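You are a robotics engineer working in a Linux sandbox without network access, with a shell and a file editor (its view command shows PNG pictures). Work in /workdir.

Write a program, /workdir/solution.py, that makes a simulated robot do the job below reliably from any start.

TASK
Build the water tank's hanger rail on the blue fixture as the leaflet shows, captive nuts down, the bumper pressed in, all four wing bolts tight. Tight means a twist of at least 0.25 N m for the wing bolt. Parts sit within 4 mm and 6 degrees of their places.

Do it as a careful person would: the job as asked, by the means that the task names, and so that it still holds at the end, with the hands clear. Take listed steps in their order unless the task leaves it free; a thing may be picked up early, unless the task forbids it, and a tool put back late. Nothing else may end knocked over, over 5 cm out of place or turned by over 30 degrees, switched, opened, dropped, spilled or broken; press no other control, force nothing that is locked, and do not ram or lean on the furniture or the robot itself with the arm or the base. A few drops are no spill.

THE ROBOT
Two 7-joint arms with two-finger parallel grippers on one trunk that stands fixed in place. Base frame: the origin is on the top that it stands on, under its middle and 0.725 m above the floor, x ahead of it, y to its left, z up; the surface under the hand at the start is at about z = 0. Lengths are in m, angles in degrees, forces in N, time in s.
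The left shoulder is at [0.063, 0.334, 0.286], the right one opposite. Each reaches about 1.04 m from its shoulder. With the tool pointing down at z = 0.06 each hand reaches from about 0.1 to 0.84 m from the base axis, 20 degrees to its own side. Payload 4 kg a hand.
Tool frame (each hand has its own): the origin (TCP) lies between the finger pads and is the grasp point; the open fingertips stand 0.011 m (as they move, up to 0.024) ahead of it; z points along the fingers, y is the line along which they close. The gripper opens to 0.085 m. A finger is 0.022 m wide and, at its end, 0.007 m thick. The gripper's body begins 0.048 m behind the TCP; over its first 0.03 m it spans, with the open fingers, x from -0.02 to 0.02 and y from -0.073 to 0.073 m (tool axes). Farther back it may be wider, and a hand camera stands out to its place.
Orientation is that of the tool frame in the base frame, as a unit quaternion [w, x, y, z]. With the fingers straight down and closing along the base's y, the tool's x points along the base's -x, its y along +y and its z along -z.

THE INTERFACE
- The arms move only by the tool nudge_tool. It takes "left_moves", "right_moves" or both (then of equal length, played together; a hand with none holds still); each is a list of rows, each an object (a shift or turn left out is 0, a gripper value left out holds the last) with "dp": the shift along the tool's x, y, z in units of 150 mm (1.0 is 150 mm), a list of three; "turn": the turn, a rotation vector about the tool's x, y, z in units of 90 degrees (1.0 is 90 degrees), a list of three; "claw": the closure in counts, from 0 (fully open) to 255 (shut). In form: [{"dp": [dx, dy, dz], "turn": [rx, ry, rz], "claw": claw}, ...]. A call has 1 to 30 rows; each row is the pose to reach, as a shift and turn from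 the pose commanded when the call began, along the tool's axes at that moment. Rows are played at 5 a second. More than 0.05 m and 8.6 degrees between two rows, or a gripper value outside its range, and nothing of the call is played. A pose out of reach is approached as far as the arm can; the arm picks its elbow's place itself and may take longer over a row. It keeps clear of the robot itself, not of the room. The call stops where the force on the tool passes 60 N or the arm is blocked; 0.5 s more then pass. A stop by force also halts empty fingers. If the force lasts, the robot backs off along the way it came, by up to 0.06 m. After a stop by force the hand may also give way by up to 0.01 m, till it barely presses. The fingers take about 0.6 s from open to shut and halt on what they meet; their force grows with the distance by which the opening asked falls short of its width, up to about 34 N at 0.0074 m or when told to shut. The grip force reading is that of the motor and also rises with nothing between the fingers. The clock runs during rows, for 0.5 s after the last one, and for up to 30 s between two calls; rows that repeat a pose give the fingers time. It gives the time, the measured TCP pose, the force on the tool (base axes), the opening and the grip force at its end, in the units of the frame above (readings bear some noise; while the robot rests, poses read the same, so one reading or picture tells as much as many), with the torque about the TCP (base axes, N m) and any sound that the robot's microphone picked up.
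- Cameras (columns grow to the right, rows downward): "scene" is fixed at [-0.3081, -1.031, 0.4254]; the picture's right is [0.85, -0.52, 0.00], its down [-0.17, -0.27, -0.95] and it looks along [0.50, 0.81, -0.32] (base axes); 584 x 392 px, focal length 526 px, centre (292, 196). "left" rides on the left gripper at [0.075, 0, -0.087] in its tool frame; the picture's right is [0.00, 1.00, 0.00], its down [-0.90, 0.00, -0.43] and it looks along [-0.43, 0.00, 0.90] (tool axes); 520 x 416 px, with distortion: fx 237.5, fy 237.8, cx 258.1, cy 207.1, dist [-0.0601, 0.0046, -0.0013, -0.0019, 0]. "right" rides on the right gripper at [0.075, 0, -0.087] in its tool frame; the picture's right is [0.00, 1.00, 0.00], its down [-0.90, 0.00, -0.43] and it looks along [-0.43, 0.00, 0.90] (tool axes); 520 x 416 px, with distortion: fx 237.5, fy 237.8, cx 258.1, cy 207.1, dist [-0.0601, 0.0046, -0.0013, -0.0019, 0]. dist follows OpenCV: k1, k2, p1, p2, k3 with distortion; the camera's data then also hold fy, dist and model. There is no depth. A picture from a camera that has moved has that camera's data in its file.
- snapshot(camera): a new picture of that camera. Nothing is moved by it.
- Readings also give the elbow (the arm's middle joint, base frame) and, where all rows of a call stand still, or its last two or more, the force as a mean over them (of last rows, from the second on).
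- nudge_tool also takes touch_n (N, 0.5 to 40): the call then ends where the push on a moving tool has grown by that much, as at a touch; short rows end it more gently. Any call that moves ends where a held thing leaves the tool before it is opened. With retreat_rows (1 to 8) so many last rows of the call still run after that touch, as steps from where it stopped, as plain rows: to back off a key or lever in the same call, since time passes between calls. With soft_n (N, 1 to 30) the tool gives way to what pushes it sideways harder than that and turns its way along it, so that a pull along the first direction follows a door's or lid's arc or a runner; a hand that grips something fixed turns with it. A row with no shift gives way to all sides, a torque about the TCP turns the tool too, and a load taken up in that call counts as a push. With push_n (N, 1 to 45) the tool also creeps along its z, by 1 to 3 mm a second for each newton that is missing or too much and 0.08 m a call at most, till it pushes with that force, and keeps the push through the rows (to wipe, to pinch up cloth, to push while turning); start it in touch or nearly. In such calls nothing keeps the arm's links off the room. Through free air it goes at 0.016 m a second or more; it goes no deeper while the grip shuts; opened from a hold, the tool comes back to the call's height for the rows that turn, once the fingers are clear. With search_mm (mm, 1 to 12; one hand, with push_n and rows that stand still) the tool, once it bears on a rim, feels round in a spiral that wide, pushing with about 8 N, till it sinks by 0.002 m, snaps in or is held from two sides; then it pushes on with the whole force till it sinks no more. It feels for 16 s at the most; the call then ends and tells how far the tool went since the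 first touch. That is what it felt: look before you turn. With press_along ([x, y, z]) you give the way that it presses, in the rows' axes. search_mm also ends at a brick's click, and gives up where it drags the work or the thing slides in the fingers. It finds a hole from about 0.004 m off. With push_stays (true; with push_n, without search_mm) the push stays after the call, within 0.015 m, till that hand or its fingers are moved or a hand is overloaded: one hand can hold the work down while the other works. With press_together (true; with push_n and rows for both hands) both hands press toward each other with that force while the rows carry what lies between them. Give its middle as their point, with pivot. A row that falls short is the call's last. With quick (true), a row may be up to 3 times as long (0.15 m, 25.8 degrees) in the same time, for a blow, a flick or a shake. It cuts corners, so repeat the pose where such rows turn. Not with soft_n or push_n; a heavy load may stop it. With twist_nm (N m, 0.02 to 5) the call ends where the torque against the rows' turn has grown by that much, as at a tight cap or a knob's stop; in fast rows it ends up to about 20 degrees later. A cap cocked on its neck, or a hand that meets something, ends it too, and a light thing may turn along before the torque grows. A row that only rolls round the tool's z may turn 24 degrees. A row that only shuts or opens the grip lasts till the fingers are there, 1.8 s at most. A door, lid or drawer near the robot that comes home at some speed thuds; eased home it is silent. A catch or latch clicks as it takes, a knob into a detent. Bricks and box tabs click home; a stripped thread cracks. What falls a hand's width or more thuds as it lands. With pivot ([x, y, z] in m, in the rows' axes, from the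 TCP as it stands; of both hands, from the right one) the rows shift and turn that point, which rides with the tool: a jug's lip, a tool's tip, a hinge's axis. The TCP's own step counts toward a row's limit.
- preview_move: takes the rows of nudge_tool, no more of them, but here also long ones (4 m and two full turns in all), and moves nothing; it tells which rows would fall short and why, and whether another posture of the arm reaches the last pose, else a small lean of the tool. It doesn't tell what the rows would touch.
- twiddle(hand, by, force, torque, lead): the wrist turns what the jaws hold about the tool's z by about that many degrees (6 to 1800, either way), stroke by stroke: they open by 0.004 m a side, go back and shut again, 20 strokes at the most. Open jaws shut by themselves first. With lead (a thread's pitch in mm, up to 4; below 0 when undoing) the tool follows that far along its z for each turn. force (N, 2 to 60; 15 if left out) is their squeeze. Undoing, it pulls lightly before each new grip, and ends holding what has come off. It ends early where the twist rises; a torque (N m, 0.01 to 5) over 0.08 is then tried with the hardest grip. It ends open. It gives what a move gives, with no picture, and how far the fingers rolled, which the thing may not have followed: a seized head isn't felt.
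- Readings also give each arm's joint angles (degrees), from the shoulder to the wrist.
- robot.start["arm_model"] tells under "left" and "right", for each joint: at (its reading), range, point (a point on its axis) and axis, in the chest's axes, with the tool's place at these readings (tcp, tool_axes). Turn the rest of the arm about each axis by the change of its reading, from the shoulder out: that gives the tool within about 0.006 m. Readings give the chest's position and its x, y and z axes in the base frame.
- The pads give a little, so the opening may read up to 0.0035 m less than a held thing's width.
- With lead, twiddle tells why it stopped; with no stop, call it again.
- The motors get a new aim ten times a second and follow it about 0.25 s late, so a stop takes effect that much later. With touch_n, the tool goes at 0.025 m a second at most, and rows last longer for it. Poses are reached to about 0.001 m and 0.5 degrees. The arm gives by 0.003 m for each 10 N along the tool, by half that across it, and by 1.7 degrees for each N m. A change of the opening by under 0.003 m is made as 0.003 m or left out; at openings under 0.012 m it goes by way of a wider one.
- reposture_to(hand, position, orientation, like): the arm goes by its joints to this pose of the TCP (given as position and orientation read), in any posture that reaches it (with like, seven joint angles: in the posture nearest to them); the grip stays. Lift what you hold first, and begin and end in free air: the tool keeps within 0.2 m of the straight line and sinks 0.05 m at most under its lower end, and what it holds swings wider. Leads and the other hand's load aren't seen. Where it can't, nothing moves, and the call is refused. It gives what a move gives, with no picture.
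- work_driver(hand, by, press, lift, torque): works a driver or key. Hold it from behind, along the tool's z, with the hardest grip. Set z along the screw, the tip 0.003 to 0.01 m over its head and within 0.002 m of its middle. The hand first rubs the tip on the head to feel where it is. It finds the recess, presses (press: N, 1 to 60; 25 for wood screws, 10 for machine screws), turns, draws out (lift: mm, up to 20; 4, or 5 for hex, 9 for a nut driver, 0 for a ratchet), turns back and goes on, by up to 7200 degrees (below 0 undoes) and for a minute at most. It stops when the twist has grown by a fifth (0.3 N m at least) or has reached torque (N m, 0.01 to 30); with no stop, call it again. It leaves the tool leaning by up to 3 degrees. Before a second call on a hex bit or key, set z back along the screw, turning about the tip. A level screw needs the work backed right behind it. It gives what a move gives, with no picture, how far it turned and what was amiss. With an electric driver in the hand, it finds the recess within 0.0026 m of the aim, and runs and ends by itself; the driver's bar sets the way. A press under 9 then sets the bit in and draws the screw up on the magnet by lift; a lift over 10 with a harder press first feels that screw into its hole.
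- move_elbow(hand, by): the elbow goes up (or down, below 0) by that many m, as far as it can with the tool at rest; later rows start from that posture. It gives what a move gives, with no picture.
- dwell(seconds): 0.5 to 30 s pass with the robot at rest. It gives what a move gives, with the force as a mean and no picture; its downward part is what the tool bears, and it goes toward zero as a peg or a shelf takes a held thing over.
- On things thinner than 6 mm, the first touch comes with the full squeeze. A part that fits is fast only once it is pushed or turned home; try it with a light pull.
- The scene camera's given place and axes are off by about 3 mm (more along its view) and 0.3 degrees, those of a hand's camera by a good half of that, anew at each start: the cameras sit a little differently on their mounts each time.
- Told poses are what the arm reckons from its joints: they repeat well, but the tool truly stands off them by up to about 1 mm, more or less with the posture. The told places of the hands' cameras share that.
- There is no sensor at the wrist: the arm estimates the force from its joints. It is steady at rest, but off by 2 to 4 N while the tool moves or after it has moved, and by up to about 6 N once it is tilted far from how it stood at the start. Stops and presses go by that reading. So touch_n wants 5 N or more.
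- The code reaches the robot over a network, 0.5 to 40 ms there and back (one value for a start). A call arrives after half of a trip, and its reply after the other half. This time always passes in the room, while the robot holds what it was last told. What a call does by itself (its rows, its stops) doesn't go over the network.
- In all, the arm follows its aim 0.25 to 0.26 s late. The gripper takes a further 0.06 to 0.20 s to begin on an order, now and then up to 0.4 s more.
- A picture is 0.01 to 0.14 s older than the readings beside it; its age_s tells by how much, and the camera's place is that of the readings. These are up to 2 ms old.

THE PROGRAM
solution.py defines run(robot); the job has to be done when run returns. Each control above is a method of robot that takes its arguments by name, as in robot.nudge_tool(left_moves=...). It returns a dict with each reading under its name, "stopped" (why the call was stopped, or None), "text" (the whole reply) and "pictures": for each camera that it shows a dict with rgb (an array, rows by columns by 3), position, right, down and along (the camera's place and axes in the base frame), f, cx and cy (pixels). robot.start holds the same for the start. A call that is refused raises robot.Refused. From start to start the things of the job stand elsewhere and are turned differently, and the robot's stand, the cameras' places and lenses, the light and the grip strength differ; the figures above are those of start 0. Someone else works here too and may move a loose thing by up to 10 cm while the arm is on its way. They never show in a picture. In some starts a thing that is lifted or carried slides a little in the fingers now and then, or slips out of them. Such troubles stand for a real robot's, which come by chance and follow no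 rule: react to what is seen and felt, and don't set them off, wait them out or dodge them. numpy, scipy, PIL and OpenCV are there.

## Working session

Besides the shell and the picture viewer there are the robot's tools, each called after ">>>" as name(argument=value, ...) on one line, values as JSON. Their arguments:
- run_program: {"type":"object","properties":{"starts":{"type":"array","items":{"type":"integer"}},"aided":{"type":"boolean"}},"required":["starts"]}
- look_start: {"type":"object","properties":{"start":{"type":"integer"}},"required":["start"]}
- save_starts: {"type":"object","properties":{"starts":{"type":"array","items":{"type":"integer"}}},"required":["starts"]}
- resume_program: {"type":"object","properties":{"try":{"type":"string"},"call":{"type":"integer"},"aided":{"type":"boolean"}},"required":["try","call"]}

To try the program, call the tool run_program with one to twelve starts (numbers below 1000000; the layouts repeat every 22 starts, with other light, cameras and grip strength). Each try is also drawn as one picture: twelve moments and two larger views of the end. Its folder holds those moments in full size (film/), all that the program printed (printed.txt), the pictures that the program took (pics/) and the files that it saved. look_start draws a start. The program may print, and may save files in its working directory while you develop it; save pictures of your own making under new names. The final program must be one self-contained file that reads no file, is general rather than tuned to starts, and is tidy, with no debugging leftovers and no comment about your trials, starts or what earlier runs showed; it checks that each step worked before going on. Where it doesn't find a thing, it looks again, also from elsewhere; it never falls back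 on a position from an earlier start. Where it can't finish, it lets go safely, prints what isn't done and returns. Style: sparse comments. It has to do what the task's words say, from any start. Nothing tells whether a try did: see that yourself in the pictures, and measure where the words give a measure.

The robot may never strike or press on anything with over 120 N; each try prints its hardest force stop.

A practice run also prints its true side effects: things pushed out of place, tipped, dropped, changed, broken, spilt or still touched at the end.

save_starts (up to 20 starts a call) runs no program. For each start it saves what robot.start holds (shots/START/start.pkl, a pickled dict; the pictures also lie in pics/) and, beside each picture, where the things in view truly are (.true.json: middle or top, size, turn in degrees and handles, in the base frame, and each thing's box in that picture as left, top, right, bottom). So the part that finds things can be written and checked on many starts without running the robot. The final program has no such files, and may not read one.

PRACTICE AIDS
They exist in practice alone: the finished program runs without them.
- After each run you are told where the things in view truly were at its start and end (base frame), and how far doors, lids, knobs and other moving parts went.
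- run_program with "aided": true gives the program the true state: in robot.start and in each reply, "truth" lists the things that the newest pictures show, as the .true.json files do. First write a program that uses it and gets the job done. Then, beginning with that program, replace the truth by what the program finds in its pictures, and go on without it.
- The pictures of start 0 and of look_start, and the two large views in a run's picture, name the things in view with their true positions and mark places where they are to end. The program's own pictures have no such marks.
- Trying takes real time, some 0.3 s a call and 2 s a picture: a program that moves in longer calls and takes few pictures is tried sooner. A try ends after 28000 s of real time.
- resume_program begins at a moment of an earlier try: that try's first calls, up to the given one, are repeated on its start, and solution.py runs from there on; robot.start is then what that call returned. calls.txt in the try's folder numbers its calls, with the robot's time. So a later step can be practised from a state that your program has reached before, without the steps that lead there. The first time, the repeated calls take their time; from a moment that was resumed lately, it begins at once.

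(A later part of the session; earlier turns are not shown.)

```bash
cd /workdir; wc -l dev/*.py solution.py; cat dev/job.py
```

```text
    56 dev/base.py
   201 dev/cell.py
   100 dev/debug.py
    14 dev/dr.py
    38 dev/drop.py
    19 dev/endv.py
    16 dev/fake.py
    33 dev/fin.py
    44 dev/flip.py
    37 dev/geo.py
   643 dev/job.py
    23 dev/jolt.py
    30 dev/js.py
   164 dev/kin.py
    43 dev/mc.py
    12 dev/mont.py
   306 dev/motion.py
    11 dev/off.py
   279 dev/plan.py
    10 dev/pm.py
    14 dev/pops.py
    10 dev/probe.py
     7 dev/pv.py
   167 dev/search.py
   159 dev/shapes.py
    90 dev/solids.py
    10 dev/sub.py
    46 dev/te.py
    20 dev/th.py
     4 dev/th2.py
    37 dev/th3.py
     6 dev/tl.py
    66 dev/tp.py
    21 dev/ts.py
    24 dev/ts2.py
    14 dev/ts3.py
    18 dev/tt.py
    67 dev/tv.py
   246 dev/vision.py
     6 dev/x1.py
     1 dev/x2.py
    22 dev/x3.py
    44 dev/xbase.py
  2235 solution.py
  5413 total


# ---------------------------------------------------------------- handling

# The leaflet's steps: the kind, its places along the fixture and the height of its seat; then how far above the
# seat it first meets something, is let go, and may still be let go if it catches (mm).
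Step = collections.namedtuple('Step', 'kind places height entry drop leeway')
STEPS = [Step(PLATE, NESTS, 41, 28, 2, 4), Step(RAIL, (0,), 46, 23, 2, 4), Step(BUMPER, (0,), 49, 6, -4, 1.7),
         Step(PAD, (-90, 90), 49, 20, 2, 4), Step(BRACKET, (-90, 90), 57, 12, 2, 4),
         Step(BUSH, NESTS, 61, 11, 13, 15), Step(BOLT, NESTS, 78, 28, 4.5, 12)]
STEP_OF = {step.kind: step for step in STEPS}
SOCKETS = {BUMPER: RAIL, BRACKET: PAD, BUSH: BRACKET, BOLT: BUSH}
PITCH, BOLT_DOWN = 0.0015, 0.069
WIDE_REACH, CLOSE_REACH = (6, 4, 3, 2, 1.5, 1.5), (2, 1.5, 1.5)


class Stuck(Exception):
    """The job can't go on."""


def refit(cell, thing, views, spread=LEVEL, about=None):
    """The pose near the known one that suits the pictures best, and the share of its edges that are met."""
    kind, views = thing.kind, [cell.seen_by(view, thing) for view in views]
    spread = spread if kind.period or tilt_of(thing.T) > 10 else spread[:5] + (0,)
    widest = np.argsort(spread, kind='stable')[-3:]
    grid = [(1.5 * s, 0.7 if k < 3 else 1) if k in widest else (0, 0) for k, s in enumerate(spread)]
    starts = (thing.T, WIDE_REACH), (thing.T, CLOSE_REACH), (hunt(kind, thing.T, views, grid, about), CLOSE_REACH)
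    fits = [fit(kind, T, views, spread, reaches, about) for T, reaches in starts]
    T, met = max(fits, key=lambda f: f[1] - 10 * gap(f[0], thing.T)[0])
    note('refit', thing, T, met, 0)
    return T, met


def confirm(cell, thing, view):
    """Correct where a part lies; raises Trouble if it isn't about where it was."""
    upright = tilt_of(thing.T) < 0.5
    spread = (3, 3, 1, 2, 2, 8) if view.arm.other.held else LEVEL if upright else (2, 2, 0.5, 1, 1, 2)
    T, met = refit(cell, thing, [view], spread, pose(thing.middle))
    far, angle = gap(T, thing.T)
    if met < (0.6 if upright and not view.arm.other.held else 0.45):
        thing.lost = True
        raise Trouble(f'a {thing.kind.name} is not where it should be')
    thing.T = T
    if (far > 0.006 or angle > 8) and not view.arm.other.held:
        raise Trouble(f'a {thing.kind.name} has shifted')


def seek(cell, thing):
    """Find a part that was moved or has slipped from the fingers, however it lies."""
    kind, last = thing.kind, thing.middle
    known = [other for other in cell.things if not other.lost]

    def worth(find):
        middle = apply(find[0], kind.middle)
        return (find[1] - 0.06 * ramp(np.linalg.norm((middle - last)[:2]), 0.01, 0.1)
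                - 0.12 * sum(np.linalg.norm(middle - miss) < 0.012 for miss in thing.misses))

    y = cell.fixture.T[1, 3]
    stations = [np.array([x, y + dy, 0]) for x in (0.1, 0.32) for dy in (-0.45, -0.22, 0, 0.22, 0.45)]
    found = [(thing.T, 0.0)]
    for point in [last * (1, 1, 0)] + sorted(stations, key=lambda station: np.linalg.norm(station - last)):
        views = cell.views_round(point, 0.3)
        hints = [locate(kind, views, known, middle) for middle in suspects(kind, views, known, point, 10)]
        hints.append(locate(kind, views, known, last, [thing.T]))
        tried = []
        for T, met in sorted(hints, key=worth, reverse=True):
            middle = apply(T, kind.middle)
            if met < 0.42 or len(tried) == 3 or any(np.linalg.norm(middle - other) < 0.015 for other in tried):
                continue
            note('suspect', kind, T, met, len(views))
            tried.append(middle)
            close = cell.views_round(middle, max(0.17 + 0.7 * kind.half.max(), 0.24 - middle[2]))
            found.append(locate(kind, close if len(close) > 1 else close + views, known, middle, [T]))
            note('found', kind, *found[-1], len(close))
            if worth(found[-1]) > 0.68:
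                break
        if max(map(worth, found)) > 0.52:
            break
    T, met = max(found, key=worth)
    if met < 0.5:
        raise Stuck(f'a {kind.name} was not found again')
    thing.T, thing.seen, thing.lost, thing.strayed = T, T[:3, 3], False, True


def hover(plan):
    """Bring the open hand over a part and take a picture."""
    arm = plan.arm
    if not arm.other.held:
        arm.other.park()
    arm.jaws(plan.grip.wide)
    arm.travel(plan.start)
    arm.move(shifted(plan.thing.T @ plan.hold, HOVER * UP))
    return arm.look()


def pinch(plan, aim):
    """Come down to the tool pose `aim` and shut the fingers; they leave again unless they meet what they should."""
    arm, grip = plan.arm, plan.grip
    arm.move(shifted(aim, 0.022 * way_up(aim)))
    try:
        arm.move(aim, step=0.004, touch_n=10)
        if not -0.004 < arm.jaws(0) - grip.width < 0.0025 or arm.width < 0.002:
            raise Trouble(f'the fingers missed a {plan.thing.kind.name}')
    except Trouble:
        arm.jaws(grip.wide)
        arm.line(shifted(arm.tool, HOVER * way_up(aim)), step=0.015)
        raise


def take(cell, plan):
    """Grip a part, on the table or in the other hand, and lift it a little."""
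    thing, arm = plan.thing, plan.arm
    giver = arm.other if arm.other.held else None
    confirm(cell, thing, hover(plan))
    try:
        pinch(plan, thing.T @ plan.hold)
    except Trouble:
        thing.lost = not giver
        thing.misses.append(thing.middle)
        raise
    carried = inv(plan.hold)
    carried[[0, 2], 3] = (inv(arm.tool) @ thing.T)[[0, 2], 3]
    if giver:
        giver.release(giver.span + 0.012)
    arm.held, arm.carried, arm.span, thing.misses = thing, carried, plan.grip.width, []
    arm.move(shifted(arm.aim, HOVER * UP), step=0.015)
    if giver:
        giver.line(giver.tool @ pose((0, 0, -0.09)))
        with contextlib.suppress(Trouble):
            giver.park()


def check_hold(cell, plan, view, doubt):
    """Allow for a held part having slid; returns the camera's error across the fingers, where it can't slide."""
    thing, arm = plan.thing, plan.arm
    pads = apply(thing.T, (plan.grip.along, 0, (plan.grip.low + plan.grip.high) / 2))
    about = flat(*pads, math.degrees(math.atan2(view.tool[0, 1], -view.tool[1, 1])))
    shown = Thing(SQUEEZED_PAD, thing.T) if thing.kind is PAD else thing
    near, before = refit(cell, shown, [view], (0.7, 0.7, 0.7, 0, 1, 0), about)
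    T, met = refit(cell, shown, [view], (3, 0.7, 5, 0, 5, 0) if doubt else (0.7, 0.7, 5, 0, 1, 0), about)
    error = view.tool[:3, 1] * ((near - thing.T)[:3, 3] @ view.tool[:3, 1]) * (before > 0.8)
    plain = met > before + 0.2 and gap(T, thing.T)[0] > 0.0025 and thing.kind is not BOLT
    if met > 0.7 and (plain or doubt and met > before + 0.08):
        note('SLID', thing.kind.name, *gap(T, thing.T))
        thing.T, arm.carried = T, inv(view.tool) @ T
    return error


def socket_offset(cell, plan, view, error):
    """How far the hole that a part goes into lies off its nominal place."""
    holders = [thing for thing in cell.of(SOCKETS.get(plan.thing.kind)) if thing.seated]
    if not holders or plan.goal[2, 3] < 0.045:
        return np.zeros(3)
    holder = min(holders, key=lambda thing: gap(thing.T, plan.goal)[0])
    T, met = refit(cell, holder, [view], (1.5, 1.5, 0, 0, 0, 1))
    if holder.kind is BUSH and not holder.trusted and (met < 0.45 or met > 0.75 and gap(T, holder.T)[0] > 0.0025):
        holder.seated, holder.lost, holder.trusted = False, True, True
        raise Trouble('a bush is not in its place')
    return (T @ inv(holder.T) @ plan.goal - plan.goal)[:3, 3] - error if met > 0.7 else np.zeros(3)


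def nut_offset(cell, goal):
    """How far the nut under a bolt's seat was seen off its nominal place."""
    offsets = [(plate.seen - goal[:3, 3]) * (1, 1, 0) for plate in cell.of(PLATE) if plate.seated]
    return next((0.7 * offset for offset in offsets if np.linalg.norm(offset) < 0.004), np.zeros(3))


def lower(arm, aim, socket, step):
    """Bring the held part down by way of its socket toward the tool pose `aim`; it feels for the hole if it catches."""
    entry, drop, leeway = np.array(step[3:]) / 1000
    arm.move(shifted(aim, socket + (drop if drop > entry else entry + 0.004) * UP), step=0.005, touch_n=10)
    if drop < entry:
        arm.line(shifted(aim, drop * UP), step=0.002, touch_n=8)
    note('short', arm.tool[2, 3] - aim[2, 3])
    if arm.tool[2, 3] - aim[2, 3] < leeway:
        return True
    arm.press(10, search_mm=4)
    note('searched', arm.tool[2, 3] - aim[2, 3])
    return arm.tool[2, 3] - aim[2, 3] < max(leeway, np.clip(entry - 0.003, 0.004, 0.009))


def put(cell, plan, step):
    """Set the held part down at its goal and see that it lies there."""
    thing, arm, kind = plan.thing, plan.arm, plan.thing.kind
    arm.travel(plan.end)
    for attempt in range(3):
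        arm.move(shifted(plan.goal @ inv(arm.carried), max(HOVER, step.entry / 1000 + 0.02) * UP))
        view = arm.look()
        seen = socket_offset(cell, plan, view, check_hold(cell, plan, view, attempt > 0))
        first, last = (0 * seen if kind is BRACKET else seen), (nut_offset(cell, plan.goal) if kind is BOLT else seen)
        if lower(arm, shifted(plan.goal, last) @ inv(arm.carried), first - last, step):
            break
    else:
        raise Trouble(f'a {kind.name} does not go into its place')
    if kind is BUMPER and plan.goal[2, 3] > 0.045 and not thing.finished:
        arm.press(45, 8)
    arm.release(plan.grip.loose)
    thing.T, thing.started = plan.goal, False
    arm.line(shifted(arm.aim, (HOVER - max(step.drop, 0) / 1000) * UP), step=0.015)
    if not lies_right(cell, thing, [arm.look()]) and not lies_right(cell, thing, cell.views_round(thing.T[:3, 3], 0.2)):
        thing.lost = True
        if kind is BUSH:
            cell.reviewed.discard(BRACKET)
        raise Trouble(f'a {kind.name} does not lie right')


def lies_right(cell, thing, views):
    """Whether the pictures show a part level at the place where it is thought to be."""
    sway = min(6, math.degrees(0.002 / thing.kind.half.max()))
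    T, met = refit(cell, thing, views, (2, 2, 1.5, sway, sway, 2), pose(thing.middle))
    thing.seen = T[:3, 3]
    return met > 0.6 and in_seat(thing.kind, T, [thing.T])


def transfer(cell, plan, step):
    """Take a part to its goal; if it can't be set down there, it goes back or to a spare place."""
    thing, source = plan.thing, plan.thing.T
    guided = step._replace(drop=-4, leeway=1.7)
    unusual = aside(source, plan.goal) < 0.01 or plan.goal[2, 3] < step.height / 1000 - 0.004
    try:
        take(cell, plan)
        put(cell, plan, guided if unusual else step)
    except Trouble:
        thing.failed.append((plan.arm.name, plan.lean))
        if plan.arm.held:
            note('BACK', traceback.format_exc().splitlines()[-1])
            ways = (plan_put(plan, T, cell.obstacles(thing)) for T in cell.spare_places(thing))
            back = min(filter(None, ways), key=lambda p: gap(p.goal, source)[0], default=None)
            put(cell, back or plan._replace(goal=source, end=plan.start), guided._replace(entry=30))
            thing.lost = thing.strayed
        raise


def hand_over(cell, pick, plan, step):
    """Turn a part upright with one hand and take it on with the other."""
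    thing, arm, source = pick.thing, pick.arm, pick.thing.T
    try:
        take(cell, pick)
        arm.travel(pick.end)
        arm.move(pick.goal @ inv(arm.carried))
        transfer(cell, plan, step)
    except Trouble:
        thing.failed.append((arm.name, pick.lean))
        if arm.held:
            arm.other.park()
            arm.travel(pick.start)
            arm.move(shifted(source @ pick.hold, HOVER * UP))
            arm.line(source @ pick.hold, step=0.004, touch_n=8)
            arm.release(pick.grip.wide)
            thing.lost = True
        raise


def draw_clear(cell, draw):
    thing, arm = draw.thing, draw.arm
    arm.other.park()
    arm.jaws(draw.width)
    arm.travel(draw.start)
    arm.move(shifted(draw.tool, HOVER * UP))
    was = thing.T
    confirm(cell, thing, arm.look())
    aim = shifted(draw.tool, thing.T[:3, 3] - was[:3, 3])
    arm.move(shifted(aim, 0.022 * UP))
    arm.move(aim, step=0.004, touch_n=10)
    arm.line(shifted(aim, draw.shift), step=0.004, touch_n=15)
    way = draw.shift / np.linalg.norm(draw.shift)
    thing.T = shifted(thing.T, way * max(0, (arm.tool - aim)[:3, 3] @ way - 0.004))
    arm.move(shifted(arm.tool, 0.08 * UP - 0.01 * way), step=0.015)
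    thing.lost = thing.strayed
    if not thing.lost:
        view = arm.look()
        thing.T = hunt(thing.kind, thing.T, [view], [(12, 2), (12, 2), (0, 0), (0, 0), (0, 0), (24, 3)])
        confirm(cell, thing, view)


def seats(cell, step):
    return [cell.fixture.T @ pose((x / 1000, 0, step.height / 1000)) for x in step.places]


def aside(A, B):
    return np.linalg.norm((A - B)[:2, 3])


def open_seats(cell, step):
    return [T for T in seats(cell, step) if not any(t.seated and aside(t.T, T) < 0.01 for t in cell.of(step.kind))]


def in_seat(kind, T, places):
    """Whether a part at T sits in one of these seats."""
    askew = [abs(wrap(yaw_of(T) - yaw_of(S), 180)) if kind.period and kind is not BOLT else 0 for S in places]
    deepest = 0.012 if kind is BOLT else 0.0032
    return any(aside(T, S) < 0.0035 and -deepest < T[2, 3] - S[2, 3] < 0.0032 and max(off, tilt_of(T)) < 5
               for S, off in zip(places, askew))


def move_some(cell, step, things, goals):
    """Move one of these parts to one of the goals or on its way there; tells whether there was a way."""
    plan = plan_direct(cell, things, goals)
    for thing in things:
        plan = plan or plan_relay(cell, thing, goals)
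    if plan:
        note('plan', plan.thing, plan)
        transfer(cell, plan, step)
    for thing in things:
        if not plan and tilt_of(thing.T) > 35:
            for arm in cell.arms:
                arm.park()
            pick, plan = plan_hand_over(cell, thing, goals)
            if plan:
                note('plan', thing, pick), note('relay', thing, plan)
                hand_over(cell, pick, plan, step)
    if plan:
        plan.thing.seated = in_seat(step.kind, plan.goal, goals)
    return bool(plan)


def move_one(cell, step):
    """Make one move toward filling a step's seats; parts that have strayed come first."""
    cell.reviewed.discard(step.kind)
    goals = open_seats(cell, step)
    loose = [thing for thing in cell.of(step.kind) if not thing.seated]
    for thing in loose:
        if thing.lost:
            seek(cell, thing)
            thing.seated = in_seat(step.kind, thing.T, goals)
            return
    choices = [([thing], [T]) for thing in loose for T in goals if aside(thing.T, T) < 0.01]
    choices += [([thing], goals) for thing in loose if thing.strayed] + [(loose, goals)]
    if any(move_some(cell, step, *choice) for choice in choices):
        return
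    for thing in loose:
        draw = plan_draw(cell, thing, goals)
        if draw:
            note('draw', thing.kind.name, thing.T, draw.arm.name, draw.tool, np.round(draw.shift, 3))
            return draw_clear(cell, draw)
    doubted = [thing for thing in loose if len(thing.misses) < 2]
    if not doubted:
        raise Stuck(f'there is no way to handle a {step.kind.name}')
    doubted[0].lost = True
    doubted[0].misses.append(doubted[0].middle)


def inspect(cell, things):
    """Look over seated parts again from several sides; one that isn't seen in its seat is taken for lost."""
    views = cell.views_round(np.mean([thing.T[:3, 3] for thing in things], 0), 0.24)
    for thing in things:
        if not lies_right(cell, thing, views) and not lies_right(cell, thing, cell.views_round(thing.T[:3, 3], 0.18)):
            thing.seated, thing.finished, thing.lost = False, False, True


def covered(cell, thing):
    """Whether a part of a later step is seated on this one."""
    return any(other.seated and other.T[2, 3] > thing.T[2, 3] + 0.002
               and aside(other.T, thing.T) < max(thing.kind.half.max(), other.kind.half.max()) for other in cell.things)


def review(cell, step):
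    """See that all parts of a step are still seated before the next ones go on top."""
    things = [thing for thing in cell.of(step.kind) if not covered(cell, thing)]
    if things:
        inspect(cell, things)
    cell.reviewed.add(step.kind)


def square_up(cell, bracket):
    """Pinch a bracket together with its pad across their width, which brings their holes in line."""
    pad = min(cell.of(PAD), key=lambda pad: aside(pad.T, bracket.T))
    plan = plan_pinch(cell, pad)
    if plan:
        note('square', plan.arm.name, plan.lean, plan.grip.along)
        T, met = refit(cell, bracket, [hover(plan)], (1.5, 1.5, 0, 0, 0, 1))
        if met > 0.55:
            pinch(plan, shifted(pad.T, 0.5 * (T - bracket.T)[:3, 3]) @ plan.hold)
            plan.arm.jaws(plan.grip.wide)
            plan.arm.line(shifted(plan.arm.aim, HOVER * UP), step=0.015)
    bracket.finished = True


def rock_down(cell, rail):
    """A jolted stack can hang askew on the pins: take the rail by its sides and rock it down."""
    cell.jolted, plan = False, plan_pinch(cell, rail)
    if plan:
        arm = plan.arm
        hover(plan)
        pinch(plan, shifted(rail.T, 0.005 * UP) @ plan.hold)
        axis = rail.T[:3, 0] @ arm.aim[:3, :3]
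        rolls = [Rotation.from_rotvec(math.radians(angle) * axis) for angle in (0, 2, 4, 2, 0, -2, -4, -2) * 3 + (0, 0)]
        arm.play([pose(R=roll.as_matrix()) for roll in rolls], push_n=15, press_along=arm.down)
        arm.jaws(plan.grip.wide)
        arm.line(shifted(arm.tool, HOVER * UP), step=0.015)


def push_on(cell, bumper, newtons):
    """Push on the bumper with shut fingers; returns how far they stop above the top of a seated one."""
    top = np.array([*bumper.T[:2, 3], seats(cell, STEP_OF[BUMPER])[0][2, 3] + 0.015 + tip_ahead(0)])
    tools = [pose(top + 0.002 * UP, pointing_down(yaw)) for yaw in ROUND]
    stances = [(best_stance(arm, tools, 0, cell.obstacles(bumper), arm.joints), arm) for arm in cell.arms]
    if not any(stance for stance, _ in stances):
        raise Stuck('the bumper is out of reach')
    (_, k, above), arm = min((s for s in stances if s[0]), key=lambda s: s[0][0])
    arm.other.park()
    arm.rise()
    arm.jaws(0)
    arm.travel(above)
    arm.move(shifted(tools[k], 0.014 * UP))
    arm.line(shifted(tools[k], -0.006 * UP), step=0.002, touch_n=8)
    arm.press(newtons, 10)
    proud = arm.tool[2, 3] - top[2]
    note('proud', proud)
    arm.line(shifted(arm.tool, HOVER * UP), step=0.015)
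    return proud


def press_bumper(cell, bumper):
    """Press the bumper in; it is heard to snap."""
    inspect(cell, [bumper])
    if not bumper.lost:
        push_on(cell, bumper, 45)


def settle(cell, bumper):
    """Push the finished rail down on the fixture; if it stays up, it is rocked and its bolts are gone over again."""
    proud = push_on(cell, bumper, 20)
    cell.settled, cell.jolted = -0.003 < proud < 0.0015, proud >= 0.0015
    if proud <= -0.003:
        inspect(cell, [bumper])
    for bolt in cell.of(BOLT):
        bolt.finished = not cell.jolted


class Strokes:
    """A hand over a wing bolt that turns it clockwise, from the heading `first` on for half a turn at a time.

    The fingers stay SLOT apart and take the wings along after PLAY degrees, so that they don't rock the stack.
    """

    def __init__(self, arm, first, span, bolt):
        self.arm, self.first, self.span, self.bolt = arm, first, span, bolt

    def turned(self):
        return 100 - wrap(yaw_of(self.arm.tool) - self.first + 100)

    def tool(self, turned, above=0.0):
        x, y, z = self.bolt.T[:3, 3]
        return flat(x, y, max(z, BOLT_DOWN) + above + 0.0015, self.first - turned) @ GRIPS[BOLT][0].tool(0, 0)

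    def swing(self, turned, above=0.0):
        """Turn the open hand, and bring it back over the bolt."""
        if self.arm.roll(turned - self.turned()):
            raise Trouble('the hand met something beside a wing bolt')
        self.arm.move(self.tool(turned, above))

    def come_down(self, cell):
        """See how the wings stand, also if the bolt has been raised, and lower the open fingers beside them."""
        bolt, arm = self.bolt, self.arm
        views, fits = [], []
        for turned in (130, 50):
            self.swing(turned, OVER_WINGS)
            views.append(cell.seen_by(arm.look(), bolt))
        for side, rise, span in ((1, 0, 4), (2.4, 2, 10)):
            if not fits or max(fits, key=lambda f: f[1])[1] < 0.58:
                grid = [(side, 1.2), (side, 1.2), (span, 2), (0, 0), (0, 0), (15, 5)]
                guesses = [hunt(BOLT, bolt.T @ flat(0, 0, rise / 1000, yaw), views, grid) for yaw in range(0, 180, 30)]
                fits += [fit(BOLT, T, views, (1, 1, 2, 1, 1, 5)) for T in guesses]
        T, met = max(fits, key=lambda f: f[1])
        note('wings', T, met, len(fits))
        if met < 0.45:
            bolt.seated, bolt.lost = False, True
            raise Trouble('a wing bolt is not in its place')
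        rise = max(T[2, 3], BOLT_DOWN) - bolt.T[2, 3]
        if abs(rise) > 0.0035:
            bolt.T, bolt.proud = shifted(bolt.T, rise * UP), rise > 0
        turned = (self.first - yaw_of(T)) % 180
        self.swing(turned, OVER_WINGS)
        arm.move(self.tool(turned), step=0.005, touch_n=10)

    def wiggle(self):
        """Lift a raised bolt a little and lower it at places round about, till its nut drops back into the nest."""
        arm = self.arm
        if 0.002 < arm.jaws(0) < 0.008:
            start = arm.tool
            for x, y in np.vstack([(0, 0), circle(1.5, 6), circle(3, 8)[::-1]]) / 1000:
                arm.line(shifted(start, np.array([x, y, 0.002])), step=0.002)
                arm.line(shifted(start, np.array([x, y, -0.011])), step=0.002, touch_n=7)
                sunk = (start - arm.tool)[2, 3]
                note('wiggle', x, y, sunk)
                if sunk > 0.005:
                    self.bolt.T = shifted(self.bolt.T, (0.001 - sunk) * UP)
                    break
        arm.jaws(GRIPS[BOLT][0].wide)
        arm.move(self.tool(self.turned()))

    def resists(self):
        """Turn on in small steps; tells whether the wings take the full twist or pry the fingers apart."""
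        for _ in range(5):
            felt = self.bolt.twist = self.arm.torque[2]
            note("twist", felt, self.arm.width, self.arm.tool, self.bolt.T)
            if felt > (0.3 if self.arm.width > SLOT + 0.005 else 0.5):
                return True
            if felt < 0.15 and self.arm.width < SLOT + 0.002 or self.turned() > self.span - 3:
                break
            self.arm.roll(5)
        return False

    def run_down(self, most):
        """Turn the wings till they resist, or by about `most` degrees."""
        bolt, arm = self.bolt, self.arm
        if bolt.proud:
            self.wiggle()
        wings, end, bolt.proud = self.turned(), min(self.span, 180 + PLAY), False
        for _ in range(24):
            if bolt.T[2, 3] < BOLT_DOWN - 0.003:
                break
            arm.jaws(SLOT)
            stopped = arm.roll(end - self.turned(), 7 if bolt.T[2, 3] < BOLT_DOWN + 0.001 else 20, twist_nm=0.35)
            by = max(0, self.turned() - PLAY - wings)
            wings, most = wings + by, most - by
            bolt.T = flat(*bolt.T[:3, 3] - PITCH * by / 360 * UP, self.first - wings)
            if stopped:
                arm.roll(4)
            if most < 0 or stopped and self.resists():
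                return
            if self.turned() > end - 8:
                arm.jaws(SWEEP)
                wings -= 180
                self.swing(max(wings, 0))
        raise Trouble('a wing bolt turns without getting tight')


def turn_bolt(cell, bolt, most):
    seat = min(seats(cell, STEP_OF[BOLT]), key=lambda T: gap(T, bolt.T)[0])
    bolt.T = flat(*(seat[:3, 3] + nut_offset(cell, seat))[:2], max(bolt.T[2, 3], BOLT_DOWN), yaw_of(bolt.T))
    plan = plan_strokes(cell, bolt)
    if not plan:
        raise Stuck('a wing bolt is out of reach')
    arm, first, span, above = plan
    arm.other.park()
    arm.jaws(GRIPS[BOLT][0].wide)
    arm.travel(above)
    strokes = Strokes(arm, first, span, bolt)
    try:
        strokes.come_down(cell)
        strokes.run_down(most)
    except Trouble:
        cell.jolted = True
        raise
    finally:
        arm.jaws(max(arm.width + 0.01, GRIPS[BOLT][0].wide))
        arm.rise()


def start_thread(cell, bolt):
    """Give a bolt its first turn, after which it can't jump out while the others are worked on."""
    turn_bolt(cell, bolt, 270)
    bolt.started = True


def tighten(cell, bolt):
    turn_bolt(cell, bolt, math.inf)
    bolt.proud = cell.jolted = bolt.T[2, 3] > BOLT_DOWN + 0.005
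    if bolt.proud:
        raise Trouble('a wing bolt binds before it is down')
    bolt.finished = True


FINISHES = {BUMPER: press_bumper, BRACKET: square_up, BOLT: tighten}


def next_task(cell):
    """The first thing that is left to do in the leaflet's order: an action, its subject and the tries it gets."""
    if cell.jolted and not any(thing.lost for thing in cell.things):
        return rock_down, cell.of(RAIL)[0], 12
    for step in STEPS:
        things = sorted(cell.of(step.kind), key=lambda thing: (thing.proud, aside(thing.T, cell.fixture.T)))
        for thing in things:
            if step.kind is BOLT and thing.seated and not thing.started:
                return start_thread, thing, 5
        if open_seats(cell, step):
            return move_one, step, 3 * len(step.places) + 12
        for thing in things:
            if step.kind in FINISHES and not thing.finished:
                return FINISHES[step.kind], thing, 5
        if step.kind in (PLATE, PAD, BRACKET, BUSH) and step.kind not in cell.reviewed:
            return review, step, 12
    return None if cell.settled else (settle, cell.of(BUMPER)[0], 3)


def let_go(arm):
    """Set down whatever the hand holds, right where it is, and lift the open hand."""
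    if arm.held:
        arm.line(shifted(arm.tool, -arm.tool[2, 3] * UP), step=0.005, touch_n=8)
        arm.held.lost = True
    arm.release(max(arm.width + 0.012, 0.02))
    arm.rise()


def build(cell):
    tries = collections.Counter()
    for task in iter(lambda: next_task(cell), None):
        action, subject, allowed = task
        tries[task] += 1
        if tries[task] > allowed:
            raise Stuck(f'too many tries with a {subject.kind.name}')
        checkpoint(cell)
        try:
            action(cell, subject)
        except (Trouble, cell.robot.Refused) as why:
            note('TROUBLE', why)
            print('Trying again:', why)
            for arm in cell.arms:
                if arm.held:
                    with contextlib.suppress(Trouble):
                        let_go(arm)


def left_undone(cell):
    def count(step, done):
        return len(step.places) - sum(getattr(thing, done) for thing in cell.of(step.kind))

    left = [(count(step, 'seated'), f'{step.kind.name} not in place') for step in STEPS]
    left += [(count(STEP_OF[BUMPER], 'finished'), 'bumper not pressed in'),
             (count(STEP_OF[BOLT], 'finished'), 'wing bolt not tight'),
             (int(not cell.settled), 'rail not down on the fixture')]
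    return [f'{number} x {what}' for number, what in left if number]


def run(robot):
    cell = Cell(robot)
    try:
        cell.survey()
        build(cell)
    except Exception as why:
        note('EXC', traceback.format_exc())
        print('Stopped:', why)
    for action, arm in itertools.product((let_go, Arm.park), cell.arms):
        with contextlib.suppress(Trouble, robot.Refused):
            action(arm)
    undone = left_undone(cell)
    if undone:
        print('Not done:', '; '.join(undone))
    else:
        twists = ', '.join(f'{bolt.twist:.2f}' for bolt in cell.of(BOLT))
        print(f'The hanger rail is built; its wing bolts took {twists} N m.')
```

```bash
cd /workdir; cat dev/motion.py; cat dev/cell.py
```

```text
# ---------------------------------------------------------------- arms

class Trouble(Exception):
    """A step didn't go as planned."""


def shortest_way(nodes, free):
    """The shortest chain of postures from the first node to the second whose links are all free, or None."""
    cost = np.linalg.norm(nodes[:, None] - nodes, axis=2) ** 1.5 + 300
    checked = set()
    for _ in range(150):
        before, chain = dijkstra(cost, indices=1, return_predecessors=True)[1], [0]
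        while chain[-1] > 1 or len(chain) == 1:
            chain.append(before[chain[-1]])
        if chain[-1] < 0:
            return None
        for a, b in zip(chain, chain[1:]):
            if (a, b) not in checked and not free(nodes[a], nodes[b]):
                cost[a, b] = cost[b, a] = np.inf
                break
            checked.add((a, b))
        else:
            return list(nodes[chain])
    return None


class Arm:
    """One arm: its readings, its straight and planned moves, and its pictures."""

    def __init__(self, cell, name):
        self.cell, self.robot, self.name = cell, cell.robot, name
        chest = pose(cell.reply['chest position'], np.array(cell.reply['chest axes'], float).T)
        self.chain = Chain(cell.robot.start['arm_model'][name], chest)
        self.mount = np.eye(4)
        self.white = None
        self.held, self.carried, self.span = None, None, 0.0
        self.parked, self.rest = False, np.zeros(7)
        self.aim, self.on_course = self.tool, False

    @property
    def other(self):
        return next(arm for arm in self.cell.arms if arm is not self)

    @property
    def tool(self):
        w, x, y, z = self.cell.reply[self.name + '_orientation']
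        return pose(self.cell.reply[self.name + '_position'], Rotation.from_quat([x, y, z, w]).as_matrix())

    @property
    def down(self):
        return (-self.tool[2, :3]).tolist()

    @property
    def joints(self):
        return np.array(self.cell.reply[self.name + '_joint angles'], float)

    @property
    def width(self):
        return float(np.clip(self.cell.reply[self.name + '_grip_width'], 0, 0.085))

    @property
    def torque(self):
        return np.array(self.cell.reply[self.name + '_torque'], float)

    @property
    def load(self):
        return moved(self.carried, self.held.kind.boxes, 0.003) if self.held else []

    def release(self, width):
        self.held = None
        self.jaws(width)

    def read(self, reply, aim=None, pushed=False):
        """Take in a reply; raises Trouble if the fingers have lost what they held."""
        self.cell.reply, self.parked = reply, False
        if aim is not None:
            # Rows count from the commanded pose; after a stop or a push only the reading tells where that is.
            on_course = not (reply['stopped'] or pushed) and gap(aim, self.tool)[0] < 0.0016
            self.aim, self.on_course = aim if on_course and self.on_course else self.tool, on_course
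        for sound in re.findall('snap|pop', str(reply.get('heard'))):
            for bumper in self.cell.of(BUMPER):
                bumper.finished = sound == 'snap'
        if self.held:
            self.held.T = self.tool @ self.carried
        if self.held and self.width < max(0.0015, self.span - 0.006):
            thing, self.held = self.held, None
            thing.lost = True
            note('SLIPPED', thing.kind.name, self.tool)
            self.jaws(0.085)
            raise Trouble(f'a {thing.kind.name} slipped from the fingers')
        return reply['stopped']

    def play(self, steps, **options):
        """Go through poses that are given in the tool's frame; returns why the move was stopped, if it was."""
        rows = [{'dp': (D[:3, 3] / 0.15).tolist(), 'turn': (rotvec(D[:3, :3]) * 2 / np.pi).tolist()} for D in steps]
        reply = self.robot.nudge_tool(**{self.name + '_moves': rows}, **options)
        return self.read(reply, self.aim @ steps[-1], 'push_n' in options)

    def line(self, T, step=0.03, **options):
        """Go straight to T."""
        far, angle = gap(self.aim, T)
        n = min(29, max(1, math.ceil(max(far / step, angle / 6))))
        return self.play([inv(self.aim) @ between(self.aim, T, min(1, k / n)) for k in range(1, n + 2)], **options)

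    def move(self, T, **options):
        """Go straight to T, correcting what is left; raises Trouble if the tool doesn't get there."""
        for _ in range(3):
            stopped = self.line(T, **options)
            if stopped or gap(self.aim, T)[0] < 0.0004:
                break
        if gap(self.tool, T)[0] > 0.003:
            raise Trouble(f'the {self.name} hand fell short: {stopped}')

    def roll(self, angle, step=20, **options):
        """Turn about the tool's own axis."""
        n = min(28, max(1, math.ceil(abs(angle) / step)))
        rows = [{'turn': [0, 0, angle / 90 * min(1, k / n)]} for k in range(1, n + 3)]
        reply = self.robot.nudge_tool(**{self.name + '_moves': rows}, **options)
        return self.read(reply, self.aim @ flat(0, 0, 0, angle))

    def press(self, newtons, rows=3, **options):
        """Push straight down."""
        return self.play([np.eye(4)] * rows, push_n=newtons, press_along=self.down, **options)

    def jaws(self, width):
        claw = int(np.clip(round(255 * (1 - width / 0.0852)), 0, 255))
        self.read(self.robot.nudge_tool(**{self.name + '_moves': [{'claw': claw}]}))
        return self.width

    def boxes(self, q, width):
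        """The hand and the links in a posture."""
        tool, points, _ = self.chain.forward(q)
        centres, radii = link_balls(points, tool)
        return moved(tool[0], hand_boxes(width)) + [(pose(c, tool[0, :3, :3]), np.full(3, r))
                                                    for c, r in zip(centres[0, 5:], radii[5:])]

    def clearance(self, q, things, width=None, load=None, alone=False):
        """Room left around the arm, its hand and its load, for each posture; `alone` takes the other arm as parked."""
        tool, points, _ = self.chain.forward(q)
        centres, radii = link_balls(points, tool)
        own, links, link_radii = centres[:, :11], centres[:, 5:], radii[5:] + 0.008
        mine = hand_boxes(self.width if width is None else width) + (self.load if load is None else load)
        frames, half = stack(mine)
        hand = tool[:, None] @ frames

        arm = self.other
        far_tool, far_points, _ = arm.chain.forward(arm.rest if alone else arm.joints)
        (balls,), ball_radii = link_balls(far_points, far_tool)
        far_hand = moved(far_tool[0], hand_boxes(arm.width) + arm.load, 0.015)
        B, b = stack(things + moved(np.eye(4), POLE, 0.012) + far_hand)

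        apart = np.linalg.norm(links[:, :, None] - balls, axis=3) - link_radii[:, None] - ball_radii
        room = np.min([ball_gaps(links, link_radii, B, b).min((1, 2)), apart.min((1, 2)) - 0.008,
                       ball_gaps(balls[None], ball_radii + 0.012, hand, half).min((1, 2)),
                       ball_gaps(own, radii[:11] + 0.008, hand, half).min((1, 2))], 0)
        rough = ball_gaps(hand[..., :3, 3], np.linalg.norm(half, axis=1), B, b)
        n, i, j = np.nonzero(rough < 0.02)
        if len(n):
            np.minimum.at(room, n, box_gaps(hand[n, i], half[i], B[j], b[j]))
        return np.minimum(room, 0.02)

    def postures(self, poses):
        """For each pose the two wrist postures, as (postures, whether each is usable)."""
        T = np.array(list(poses) * 2)
        n = len(T) // 2
        q, reached = self.chain.solve(T, np.concatenate([self.chain.seeds(T[:n], 1), self.chain.seeds(T[:n], -1)]))
        q = wrap(q)
        usable = reached & (self.chain.slack(q) > 6) & (np.abs(q[:, 4]) < 125)
        return q.reshape(2, n, 7).swapaxes(0, 1), usable.reshape(2, n).T

    def follow(self, q, poses):
        """The postures near q at these poses, or None where a joint would come to its stop."""
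        path, reached = self.chain.solve(np.array(poses), np.tile(q, (len(poses), 1)), 12)
        return path if reached.all() and self.chain.slack(path).min() > 4 else None

    def route(self, goal):
        """Postures that lead to `goal` over everything on the table."""
        walls = self.cell.room()
        start = self.joints
        if self.clearance(goal, [])[0] < -0.012:
            return None

        def free(a, b):
            t = np.linspace(0, 1, max(4, int(np.abs(b - a).max() / 3)))
            given = [k for k, q, end in ((0, a, start), (-1, b, goal)) if np.array_equal(q, end)]
            rooms = (self.clearance(a + t[:, None] * (b - a), things)
                     for things in (walls + [self.cell.slab], moved(np.eye(4), walls, 0.025)))
            return all(room.min() > room[given].min(initial=0.006) - 0.002 for room in rooms)

        def raised(q, by):
            path = self.follow(q, [shifted(self.chain.forward(q)[0][0], by * UP)])
            return q if path is None else path[0]

        ways = [[]]
        for by in (0.04, 0.09, 0.16):
            ways += [[raised((start + goal) / 2, by)], [raised(start, by), raised(goal, by)]]
        for shoulder, elbow in ((10, 100), (0, 110), (20, 70), (-10, 110)):
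            tucked = [np.array([q[0], shoulder, 0, elbow, 0, 180 - shoulder - elbow, q[6]]) for q in (start, goal)]
            ways += [[(tucked[0] + tucked[1]) / 2], tucked, [raised(start, 0.1), *tucked, raised(goal, 0.1)]]
        for way in ways:
            chain = [start, *way, goal]
            if all(free(a, b) for a, b in zip(chain, chain[1:])):
                return chain
        if not (self.other.held or self.other.parked):
            return None
        rng = np.random.default_rng(0)
        mix = rng.uniform(size=(400, 7)) ** 0.5 * np.repeat([[1], [-1]], 200, 0) / 2 + 0.5
        vias = start + mix * (goal - start) + rng.normal(size=(400, 7)) * (25, 18, 10, 22, 20, 25, 25)
        vias = vias[self.chain.slack(vias) > 8]
        vias = vias[self.clearance(vias, moved(np.eye(4), walls, 0.025) + [self.cell.slab]) > 0.012]
        return shortest_way(np.vstack([start, goal, vias]), free)

    def travel(self, goal):
        """Go by the joints to the posture `goal`."""
        self.rise()
        chain = self.route(goal)
        if chain is None and not self.other.parked:
            self.other.park()
            chain = self.route(goal)
        if chain is None:
            raise Trouble(f'no free way for the {self.name} arm')
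        for a, b in zip(chain, chain[1:]):
            self.leg(a, b)

    def leg(self, a, b, splits=3):
        """Go from one posture to the next, in shorter legs where the tool would swing far out or sag."""
        t = np.linspace(0, 1, 9)[:, None]
        tools = self.chain.forward(a + t * (b - a))[0]
        path, aim = tools[:, :3, 3], tools[-1]
        bulge = np.linalg.norm(path - (1 - t) * path[0] - t * path[-1], axis=1).max()
        if not splits or bulge < 0.13 and path[:, 2].min() > path[[0, -1], 2].min() - 0.03:
            x, y, z, w = Rotation.from_matrix(aim[:3, :3]).as_quat()
            with contextlib.suppress(self.robot.Refused):
                reply = self.robot.reposture_to(hand=self.name, position=aim[:3, 3].tolist(),
                                                orientation=[w, x, y, z], like=b.tolist())
                self.on_course = True
                if self.read(reply, aim):
                    raise Trouble(f'the {self.name} arm stopped on its way: {reply["stopped"]}')
                return
        if not splits:
            raise Trouble(f'the {self.name} arm refused a move')
        self.leg(a, (a + b) / 2, splits - 1)
        self.leg((a + b) / 2, b, splits - 1)

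    def headroom(self, T, width=None, load=None):
        """How far the tool has to rise from T to be over everything on the table."""
        mine = hand_boxes(self.width if width is None else width) + (self.load if load is None else load)
        lowest = min(corners(B, half)[:, 2].min() for B, half in moved(T, mine))
        return max(0.0, CLUTTER + 0.012 - lowest)

    def rise(self):
        by = self.headroom(self.tool)
        if by > 0.006:
            return self.line(shifted(self.aim, by * UP))

    def go(self, poses, costs=None):
        """Travel to the best of these poses; returns its index."""
        q, usable = self.postures(poses)
        cost = np.abs(q - self.joints).max(2) / 60 + (0 if costs is None else np.array(costs)[:, None])
        things = self.cell.room() + [self.cell.slab]
        tries = 0
        for k in np.argsort(np.where(usable, cost, np.inf), axis=None)[:usable.sum()]:
            i, j = divmod(k, 2)
            if self.clearance(q[i, j], things, alone=True)[0] < 0.004:
                continue
            if not self.other.parked and self.clearance(q[i, j], things)[0] < 0.004:
                self.other.park()
            try:
                self.travel(q[i, j])
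                return i
            except Trouble:
                tries += 1
                if tries == 4 or self.load:
                    raise
        raise Trouble(f'the {self.name} arm has no pose to go to')

    def park(self):
        if self.parked:
            return
        side = np.sign(self.chain.shoulder[1])
        angles = (70, 50, 30, 10, -10)
        poses = [pose(self.chain.shoulder + turn('z', side * a) @ (0.3, 0, 0.02), pointing_down(side * a + b))
                 for a in angles for b in (0, 90, -90)]
        was, self.other.parked = self.other.parked, True
        try:
            self.go(poses, [(70 - a) / 5 for a in angles for _ in range(3)])
        finally:
            self.other.parked = was
        self.parked, self.rest = True, self.joints

    def view(self, point, height, yaws, leans=(25,)):
        """Take a picture of a point from about this far above it."""
        poses, costs = [], []
        for off, yaw, lean in itertools.product(range(-30, 31, 10), yaws, leans):
            R = pointing_down(yaw + off, lean) @ CAMERA[:3, :3]
            poses.append(pose(point - height * R[:, 2], R) @ inv(CAMERA))
            costs.append(abs(off) / 10 + abs(lean - leans[0]) / 15)
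        self.go(poses, costs)
        self.cell.reply = self.robot.dwell(seconds=0.5)
        return self.look()

    def look(self):
        picture = self.robot.snapshot(camera=self.name)['pictures'][self.name]
        return View(picture, self)


# ---------------------------------------------------------------- the work place

TABLE = box((-300, 900), (-1200, 1200), (-100, 0))
WANTED = {RACK: 1, BOARD: 1, RAIL: 1, PAD: 2, BRACKET: 2, BUMPER: 1}
LEVEL = (4, 4, 0, 0, 0, 4)


class Cell:
    """The robot, and what is known of the things on the table."""

    def __init__(self, robot):
        self.robot, self.reply = robot, robot.start
        self.arms = [Arm(self, name) for name in HANDS]
        self.slab = box((-300, 900), (-1200, 1200), (-100, 1000 * CLUTTER))
        self.things = []
        self.fixture = None
        self.reviewed, self.jolted, self.settled = set(), False, False

    def of(self, kind):
        return [thing for thing in self.things if thing.kind is kind]

    def room(self):
        """The walls, the leaflet and the cartons; what hasn't been seen yet gets a wide berth."""
        front = box((700, 900), (-1200, 1200), (0, 1500))
        if self.fixture is None:
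            return [front]
        y = 1000 * self.fixture.T[1, 3]
        out = [front, box((-500, 900), (y + 625, y + 800), (0, 1500)), box((-500, 900), (y - 900, y - 780), (0, 1500))]
        out += [b for kind in (LEAFLET, *CARTONS) for thing in self.of(kind) for b in thing.boxes]
        if not self.of(LEAFLET):
            out += moved(flat(0.41, y / 1000, 0, -90) @ EASEL, [box((-300, 300), (0, 310), (-100, 0))])
        return out

    def obstacles(self, but=None):
        return self.room() + [TABLE] + [b for thing in self.things if thing is not but
                                        and thing.kind not in (LEAFLET, *CARTONS) for b in thing.boxes]

    def free(self, thing, but=None, room=0.003):
        """Whether a thing would stand clear of all the others."""
        pairs = list(itertools.product(thing.boxes, [b for b in self.obstacles(but) if b is not TABLE]))
        return box_gaps(*stack([a for a, _ in pairs]), *stack([b for _, b in pairs])).min() > room

    def slots(self, kind):
        """Where parts of a kind are kept."""
        return [holder.T @ pose((x / 1000, y / 1000, kind.rest))
                for holder in self.things for part, x, y in holder.slots if part is kind]

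    def spare_places(self, thing):
        """Where a part may be set down for a while: an empty slot, or for a flat part the bare table."""
        places = self.slots(thing.kind)
        if places:
            return [T for T in places if all(gap(T, other.T)[0] > 0.02 for other in self.of(thing.kind)
                                             if other is not thing)]
        y = self.fixture.T[1, 3]
        places = [flat(x, y + dy, thing.kind.rest, 90) for dy in (0, 0.15, -0.15, 0.3, -0.3) for x in (0.31, 0.35)]
        return [T for T in places if self.free(Thing(thing.kind, T), thing, 0.02)]

    def seen_by(self, view, thing):
        """The view, told what may hide this thing."""
        hand = view.arm.other
        return view.among([b for other in self.things if other.T is not thing.T and gap(other.T, thing.T)[0] < 0.22
                           for b in other.boxes] + moved(hand.tool, finger_boxes(hand.width), 0.001))

    def nearest_arm(self, point):
        return min(self.arms, key=lambda arm: np.linalg.norm(arm.chain.shoulder[:2] - point[:2]))

    def area(self):
        y = self.fixture.T[1, 3]
        return np.array([-0.02, y - 0.58]), np.array([0.48, y + 0.58])

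    def find(self, kind, views, count, low, high, z=None):
        """Add up to `count` things of a kind that lie level in these pictures and aren't known yet."""
        found = []
        for view in views:
            for score, T in spot(kind, view, kind.rest if z is None else z, low, high, count + 2):
                T, met = fit(kind, T, [view], LEVEL if kind.period else LEVEL[:5] + (0,))
                if score > 0.42 and met > kind.least:
                    found.append((score + met - np.linalg.norm(T[:3, 3] - view.camera[:3, 3]), T))
        new = []
        for _, T in sorted(found, key=lambda f: -f[0]):
            rivals = [t for t in self.things if t.kind is kind or {t.kind, kind} <= {*WANTED, FIXTURE}]
            if len(new) < count and not any(overlap(Thing(kind, T), other) for other in rivals):
                new.append(Thing(kind, T))
                self.things.append(new[-1])
        return new

    def find_fixture(self, views):
        stations = [(x, y) for x in (0.25, 0.4) for y in (0.1, -0.1, 0.35, -0.35)]
        fresh = views
        while not self.find(FIXTURE, fresh, 1, (0.05, -0.5), (0.45, 0.5)):
            if not stations:
                raise Trouble('the fixture was not found')
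            point = np.array([*stations.pop(0), 0])
            fresh = [self.nearest_arm(point).view(point, 0.42, (180, 90, -90))]
        self.fixture = self.of(FIXTURE)[0]
        T = self.fixture.T
        self.fixture.T = flat(*T[:3, 3], wrap(yaw_of(T) - 90, 180) + 90)

    def calibrate(self, arm):
        """Look at the fixture from all sides, which tells its place and how the camera sits on its mount."""
        T, views = self.fixture.T, []
        away = T[:3, 3] - arm.chain.shoulder * (1, 1, 0)
        point = T[:3, 3] + 0.03 * UP + T[:3, 0] * np.sign(away @ T[:3, 0]) * (0.05 if np.linalg.norm(away) < 0.3 else 0)
        for yaw in (180, 90, 0, -90):
            try:
                views.append(arm.view(point, 0.25, (yaw,), (25, 10, 40)))
            except Trouble:
                continue
        if len(views) < 3:
            raise Trouble(f'the {arm.name} camera could not be checked against the fixture')
        T, arm.mount, met = calibrate(views, T)
        if met < 0.6:
            raise Trouble('the fixture does not look as expected')
        return T

    def find_scenery(self, views):
        y = self.fixture.T[1, 3]
        for kind, view, side in zip(CARTONS, views, (-1, 1)):
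            for _, T in spot(kind, view, 0, (0.45, y + 0.42 * side - 0.12), (0.66, y + 0.42 * side + 0.12), 1):
                self.things.append(Thing(kind, fit(kind, T, [view], LEVEL, (8, 6, 4, 2))[0]))
        T = hunt(LEAFLET, flat(0.44, y, 0, -90), views, [(120, 3), (60, 3), (0, 0), (0, 0), (0, 0), (6, 1)])
        T, met = fit(LEAFLET, T, views, LEVEL)
        if met > 0.45:
            self.things.append(Thing(LEAFLET, T))

    def survey(self):
        left, right = self.arms
        views = [arm.view(np.array([0.33, side * 0.2, 0]), 0.45, (180,)) for arm, side in ((left, 1), (right, -1))]
        self.find_fixture(views)
        y = self.fixture.T[1, 3]
        ahead = [arm.view(np.array([0.42, y + side * 0.3, 0]), 0.42, (0,)) for arm, side in ((right, -1), (left, 1))]
        places = []
        for arm in sorted(self.arms, key=lambda arm: abs(arm.chain.shoulder[1] - y)):
            arm.other.park()
            places.append(self.calibrate(arm))
        self.fixture.T = between(*places, 0.5)
        self.find_scenery(ahead)
        views += ahead
        stations = [np.array([x, y + dy, 0]) for x in (0.17, 0.35) for dy in (0.35, -0.35, 0.15, -0.15)]
        while True:
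            for kind, count in WANTED.items():
                if len(self.of(kind)) < count:
                    self.find(kind, views, count - len(self.of(kind)), *self.area())
            missing = [kind.name for kind, count in WANTED.items() if len(self.of(kind)) < count]
            if not missing:
                break
            if not stations:
                raise Trouble('not found: ' + ', '.join(missing))
            views = [self.any_view(stations.pop(0), 0.33)]
        self.things.append(Thing(BLOCK, shifted(self.of(BUMPER)[0].T, -BUMPER.rest * UP)))
        self.things[-1].slots = [(BUMPER, 0, 0)]
        self.fill(RACK)
        self.fill(BOARD)

    def any_view(self, point, far, yaws=(0, 90, 180, 270), leans=(25, 10, 40)):
        arm = self.nearest_arm(point)
        try:
            return arm.view(point, far, yaws, leans)
        except Trouble:
            return arm.other.view(point, far, yaws, leans)

    def views_round(self, point, far):
        """Slanted pictures of a point from up to three sides."""
        first, views = self.nearest_arm(point), []
        for arm in (first, first.other):
            if len(views) < 2:
                arm.other.park()
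                arm.rise()
                arm.jaws(0.085)
                for yaw in (180, 60, 300, 120, 240, 0):
                    with contextlib.suppress(Trouble):
                        if len(views) < 3:
                            views.append(arm.view(point, far, (yaw,), (-5, 5, 15, 25)))
        if not views:
            raise Trouble('a place could not be looked at')
        return views

    def fill(self, kind):
        """Look closely at the rack or the board and add the parts that it holds."""
        holder = self.of(kind)[0]
        view = self.any_view(holder.T[:3, 3] + np.array([0, 0, 0.03]), 0.3)
        holder.T = fit(kind, holder.T, [view], LEVEL, (6, 4, 3, 2, 1.5))[0]
        if kind is RACK:
            slots = [(PLATE, x, y) for x in (-45, 45) for y in (-40, 40)]
        else:
            def ivory(side):
                ring = [apply(holder.T, np.c_[circle(9, 8, x, 31 * side), np.full(8, 39)] / 1000) for x in SLOTS]
                uv = view.project(np.array(ring))
                return (BUSH.colour(view.pick(view.rgb, uv)) * view.pick(view.clear, uv)).sum()

            side = max((-1, 1), key=ivory)
            slots = [(part, x, y * side) for part, y in ((BUSH, 31), (BOLT, -31)) for x in SLOTS]
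        holder.slots = slots
        self.things += [Thing(part, T) for part in (PLATE, BUSH, BOLT) if not self.of(part) for T in self.slots(part)]


def overlap(one, other):
    pairs = list(itertools.product(one.boxes, other.boxes))
    return box_gaps(*stack([a for a, _ in pairs]), *stack([b for _, b in pairs])).min() < -0.003
```

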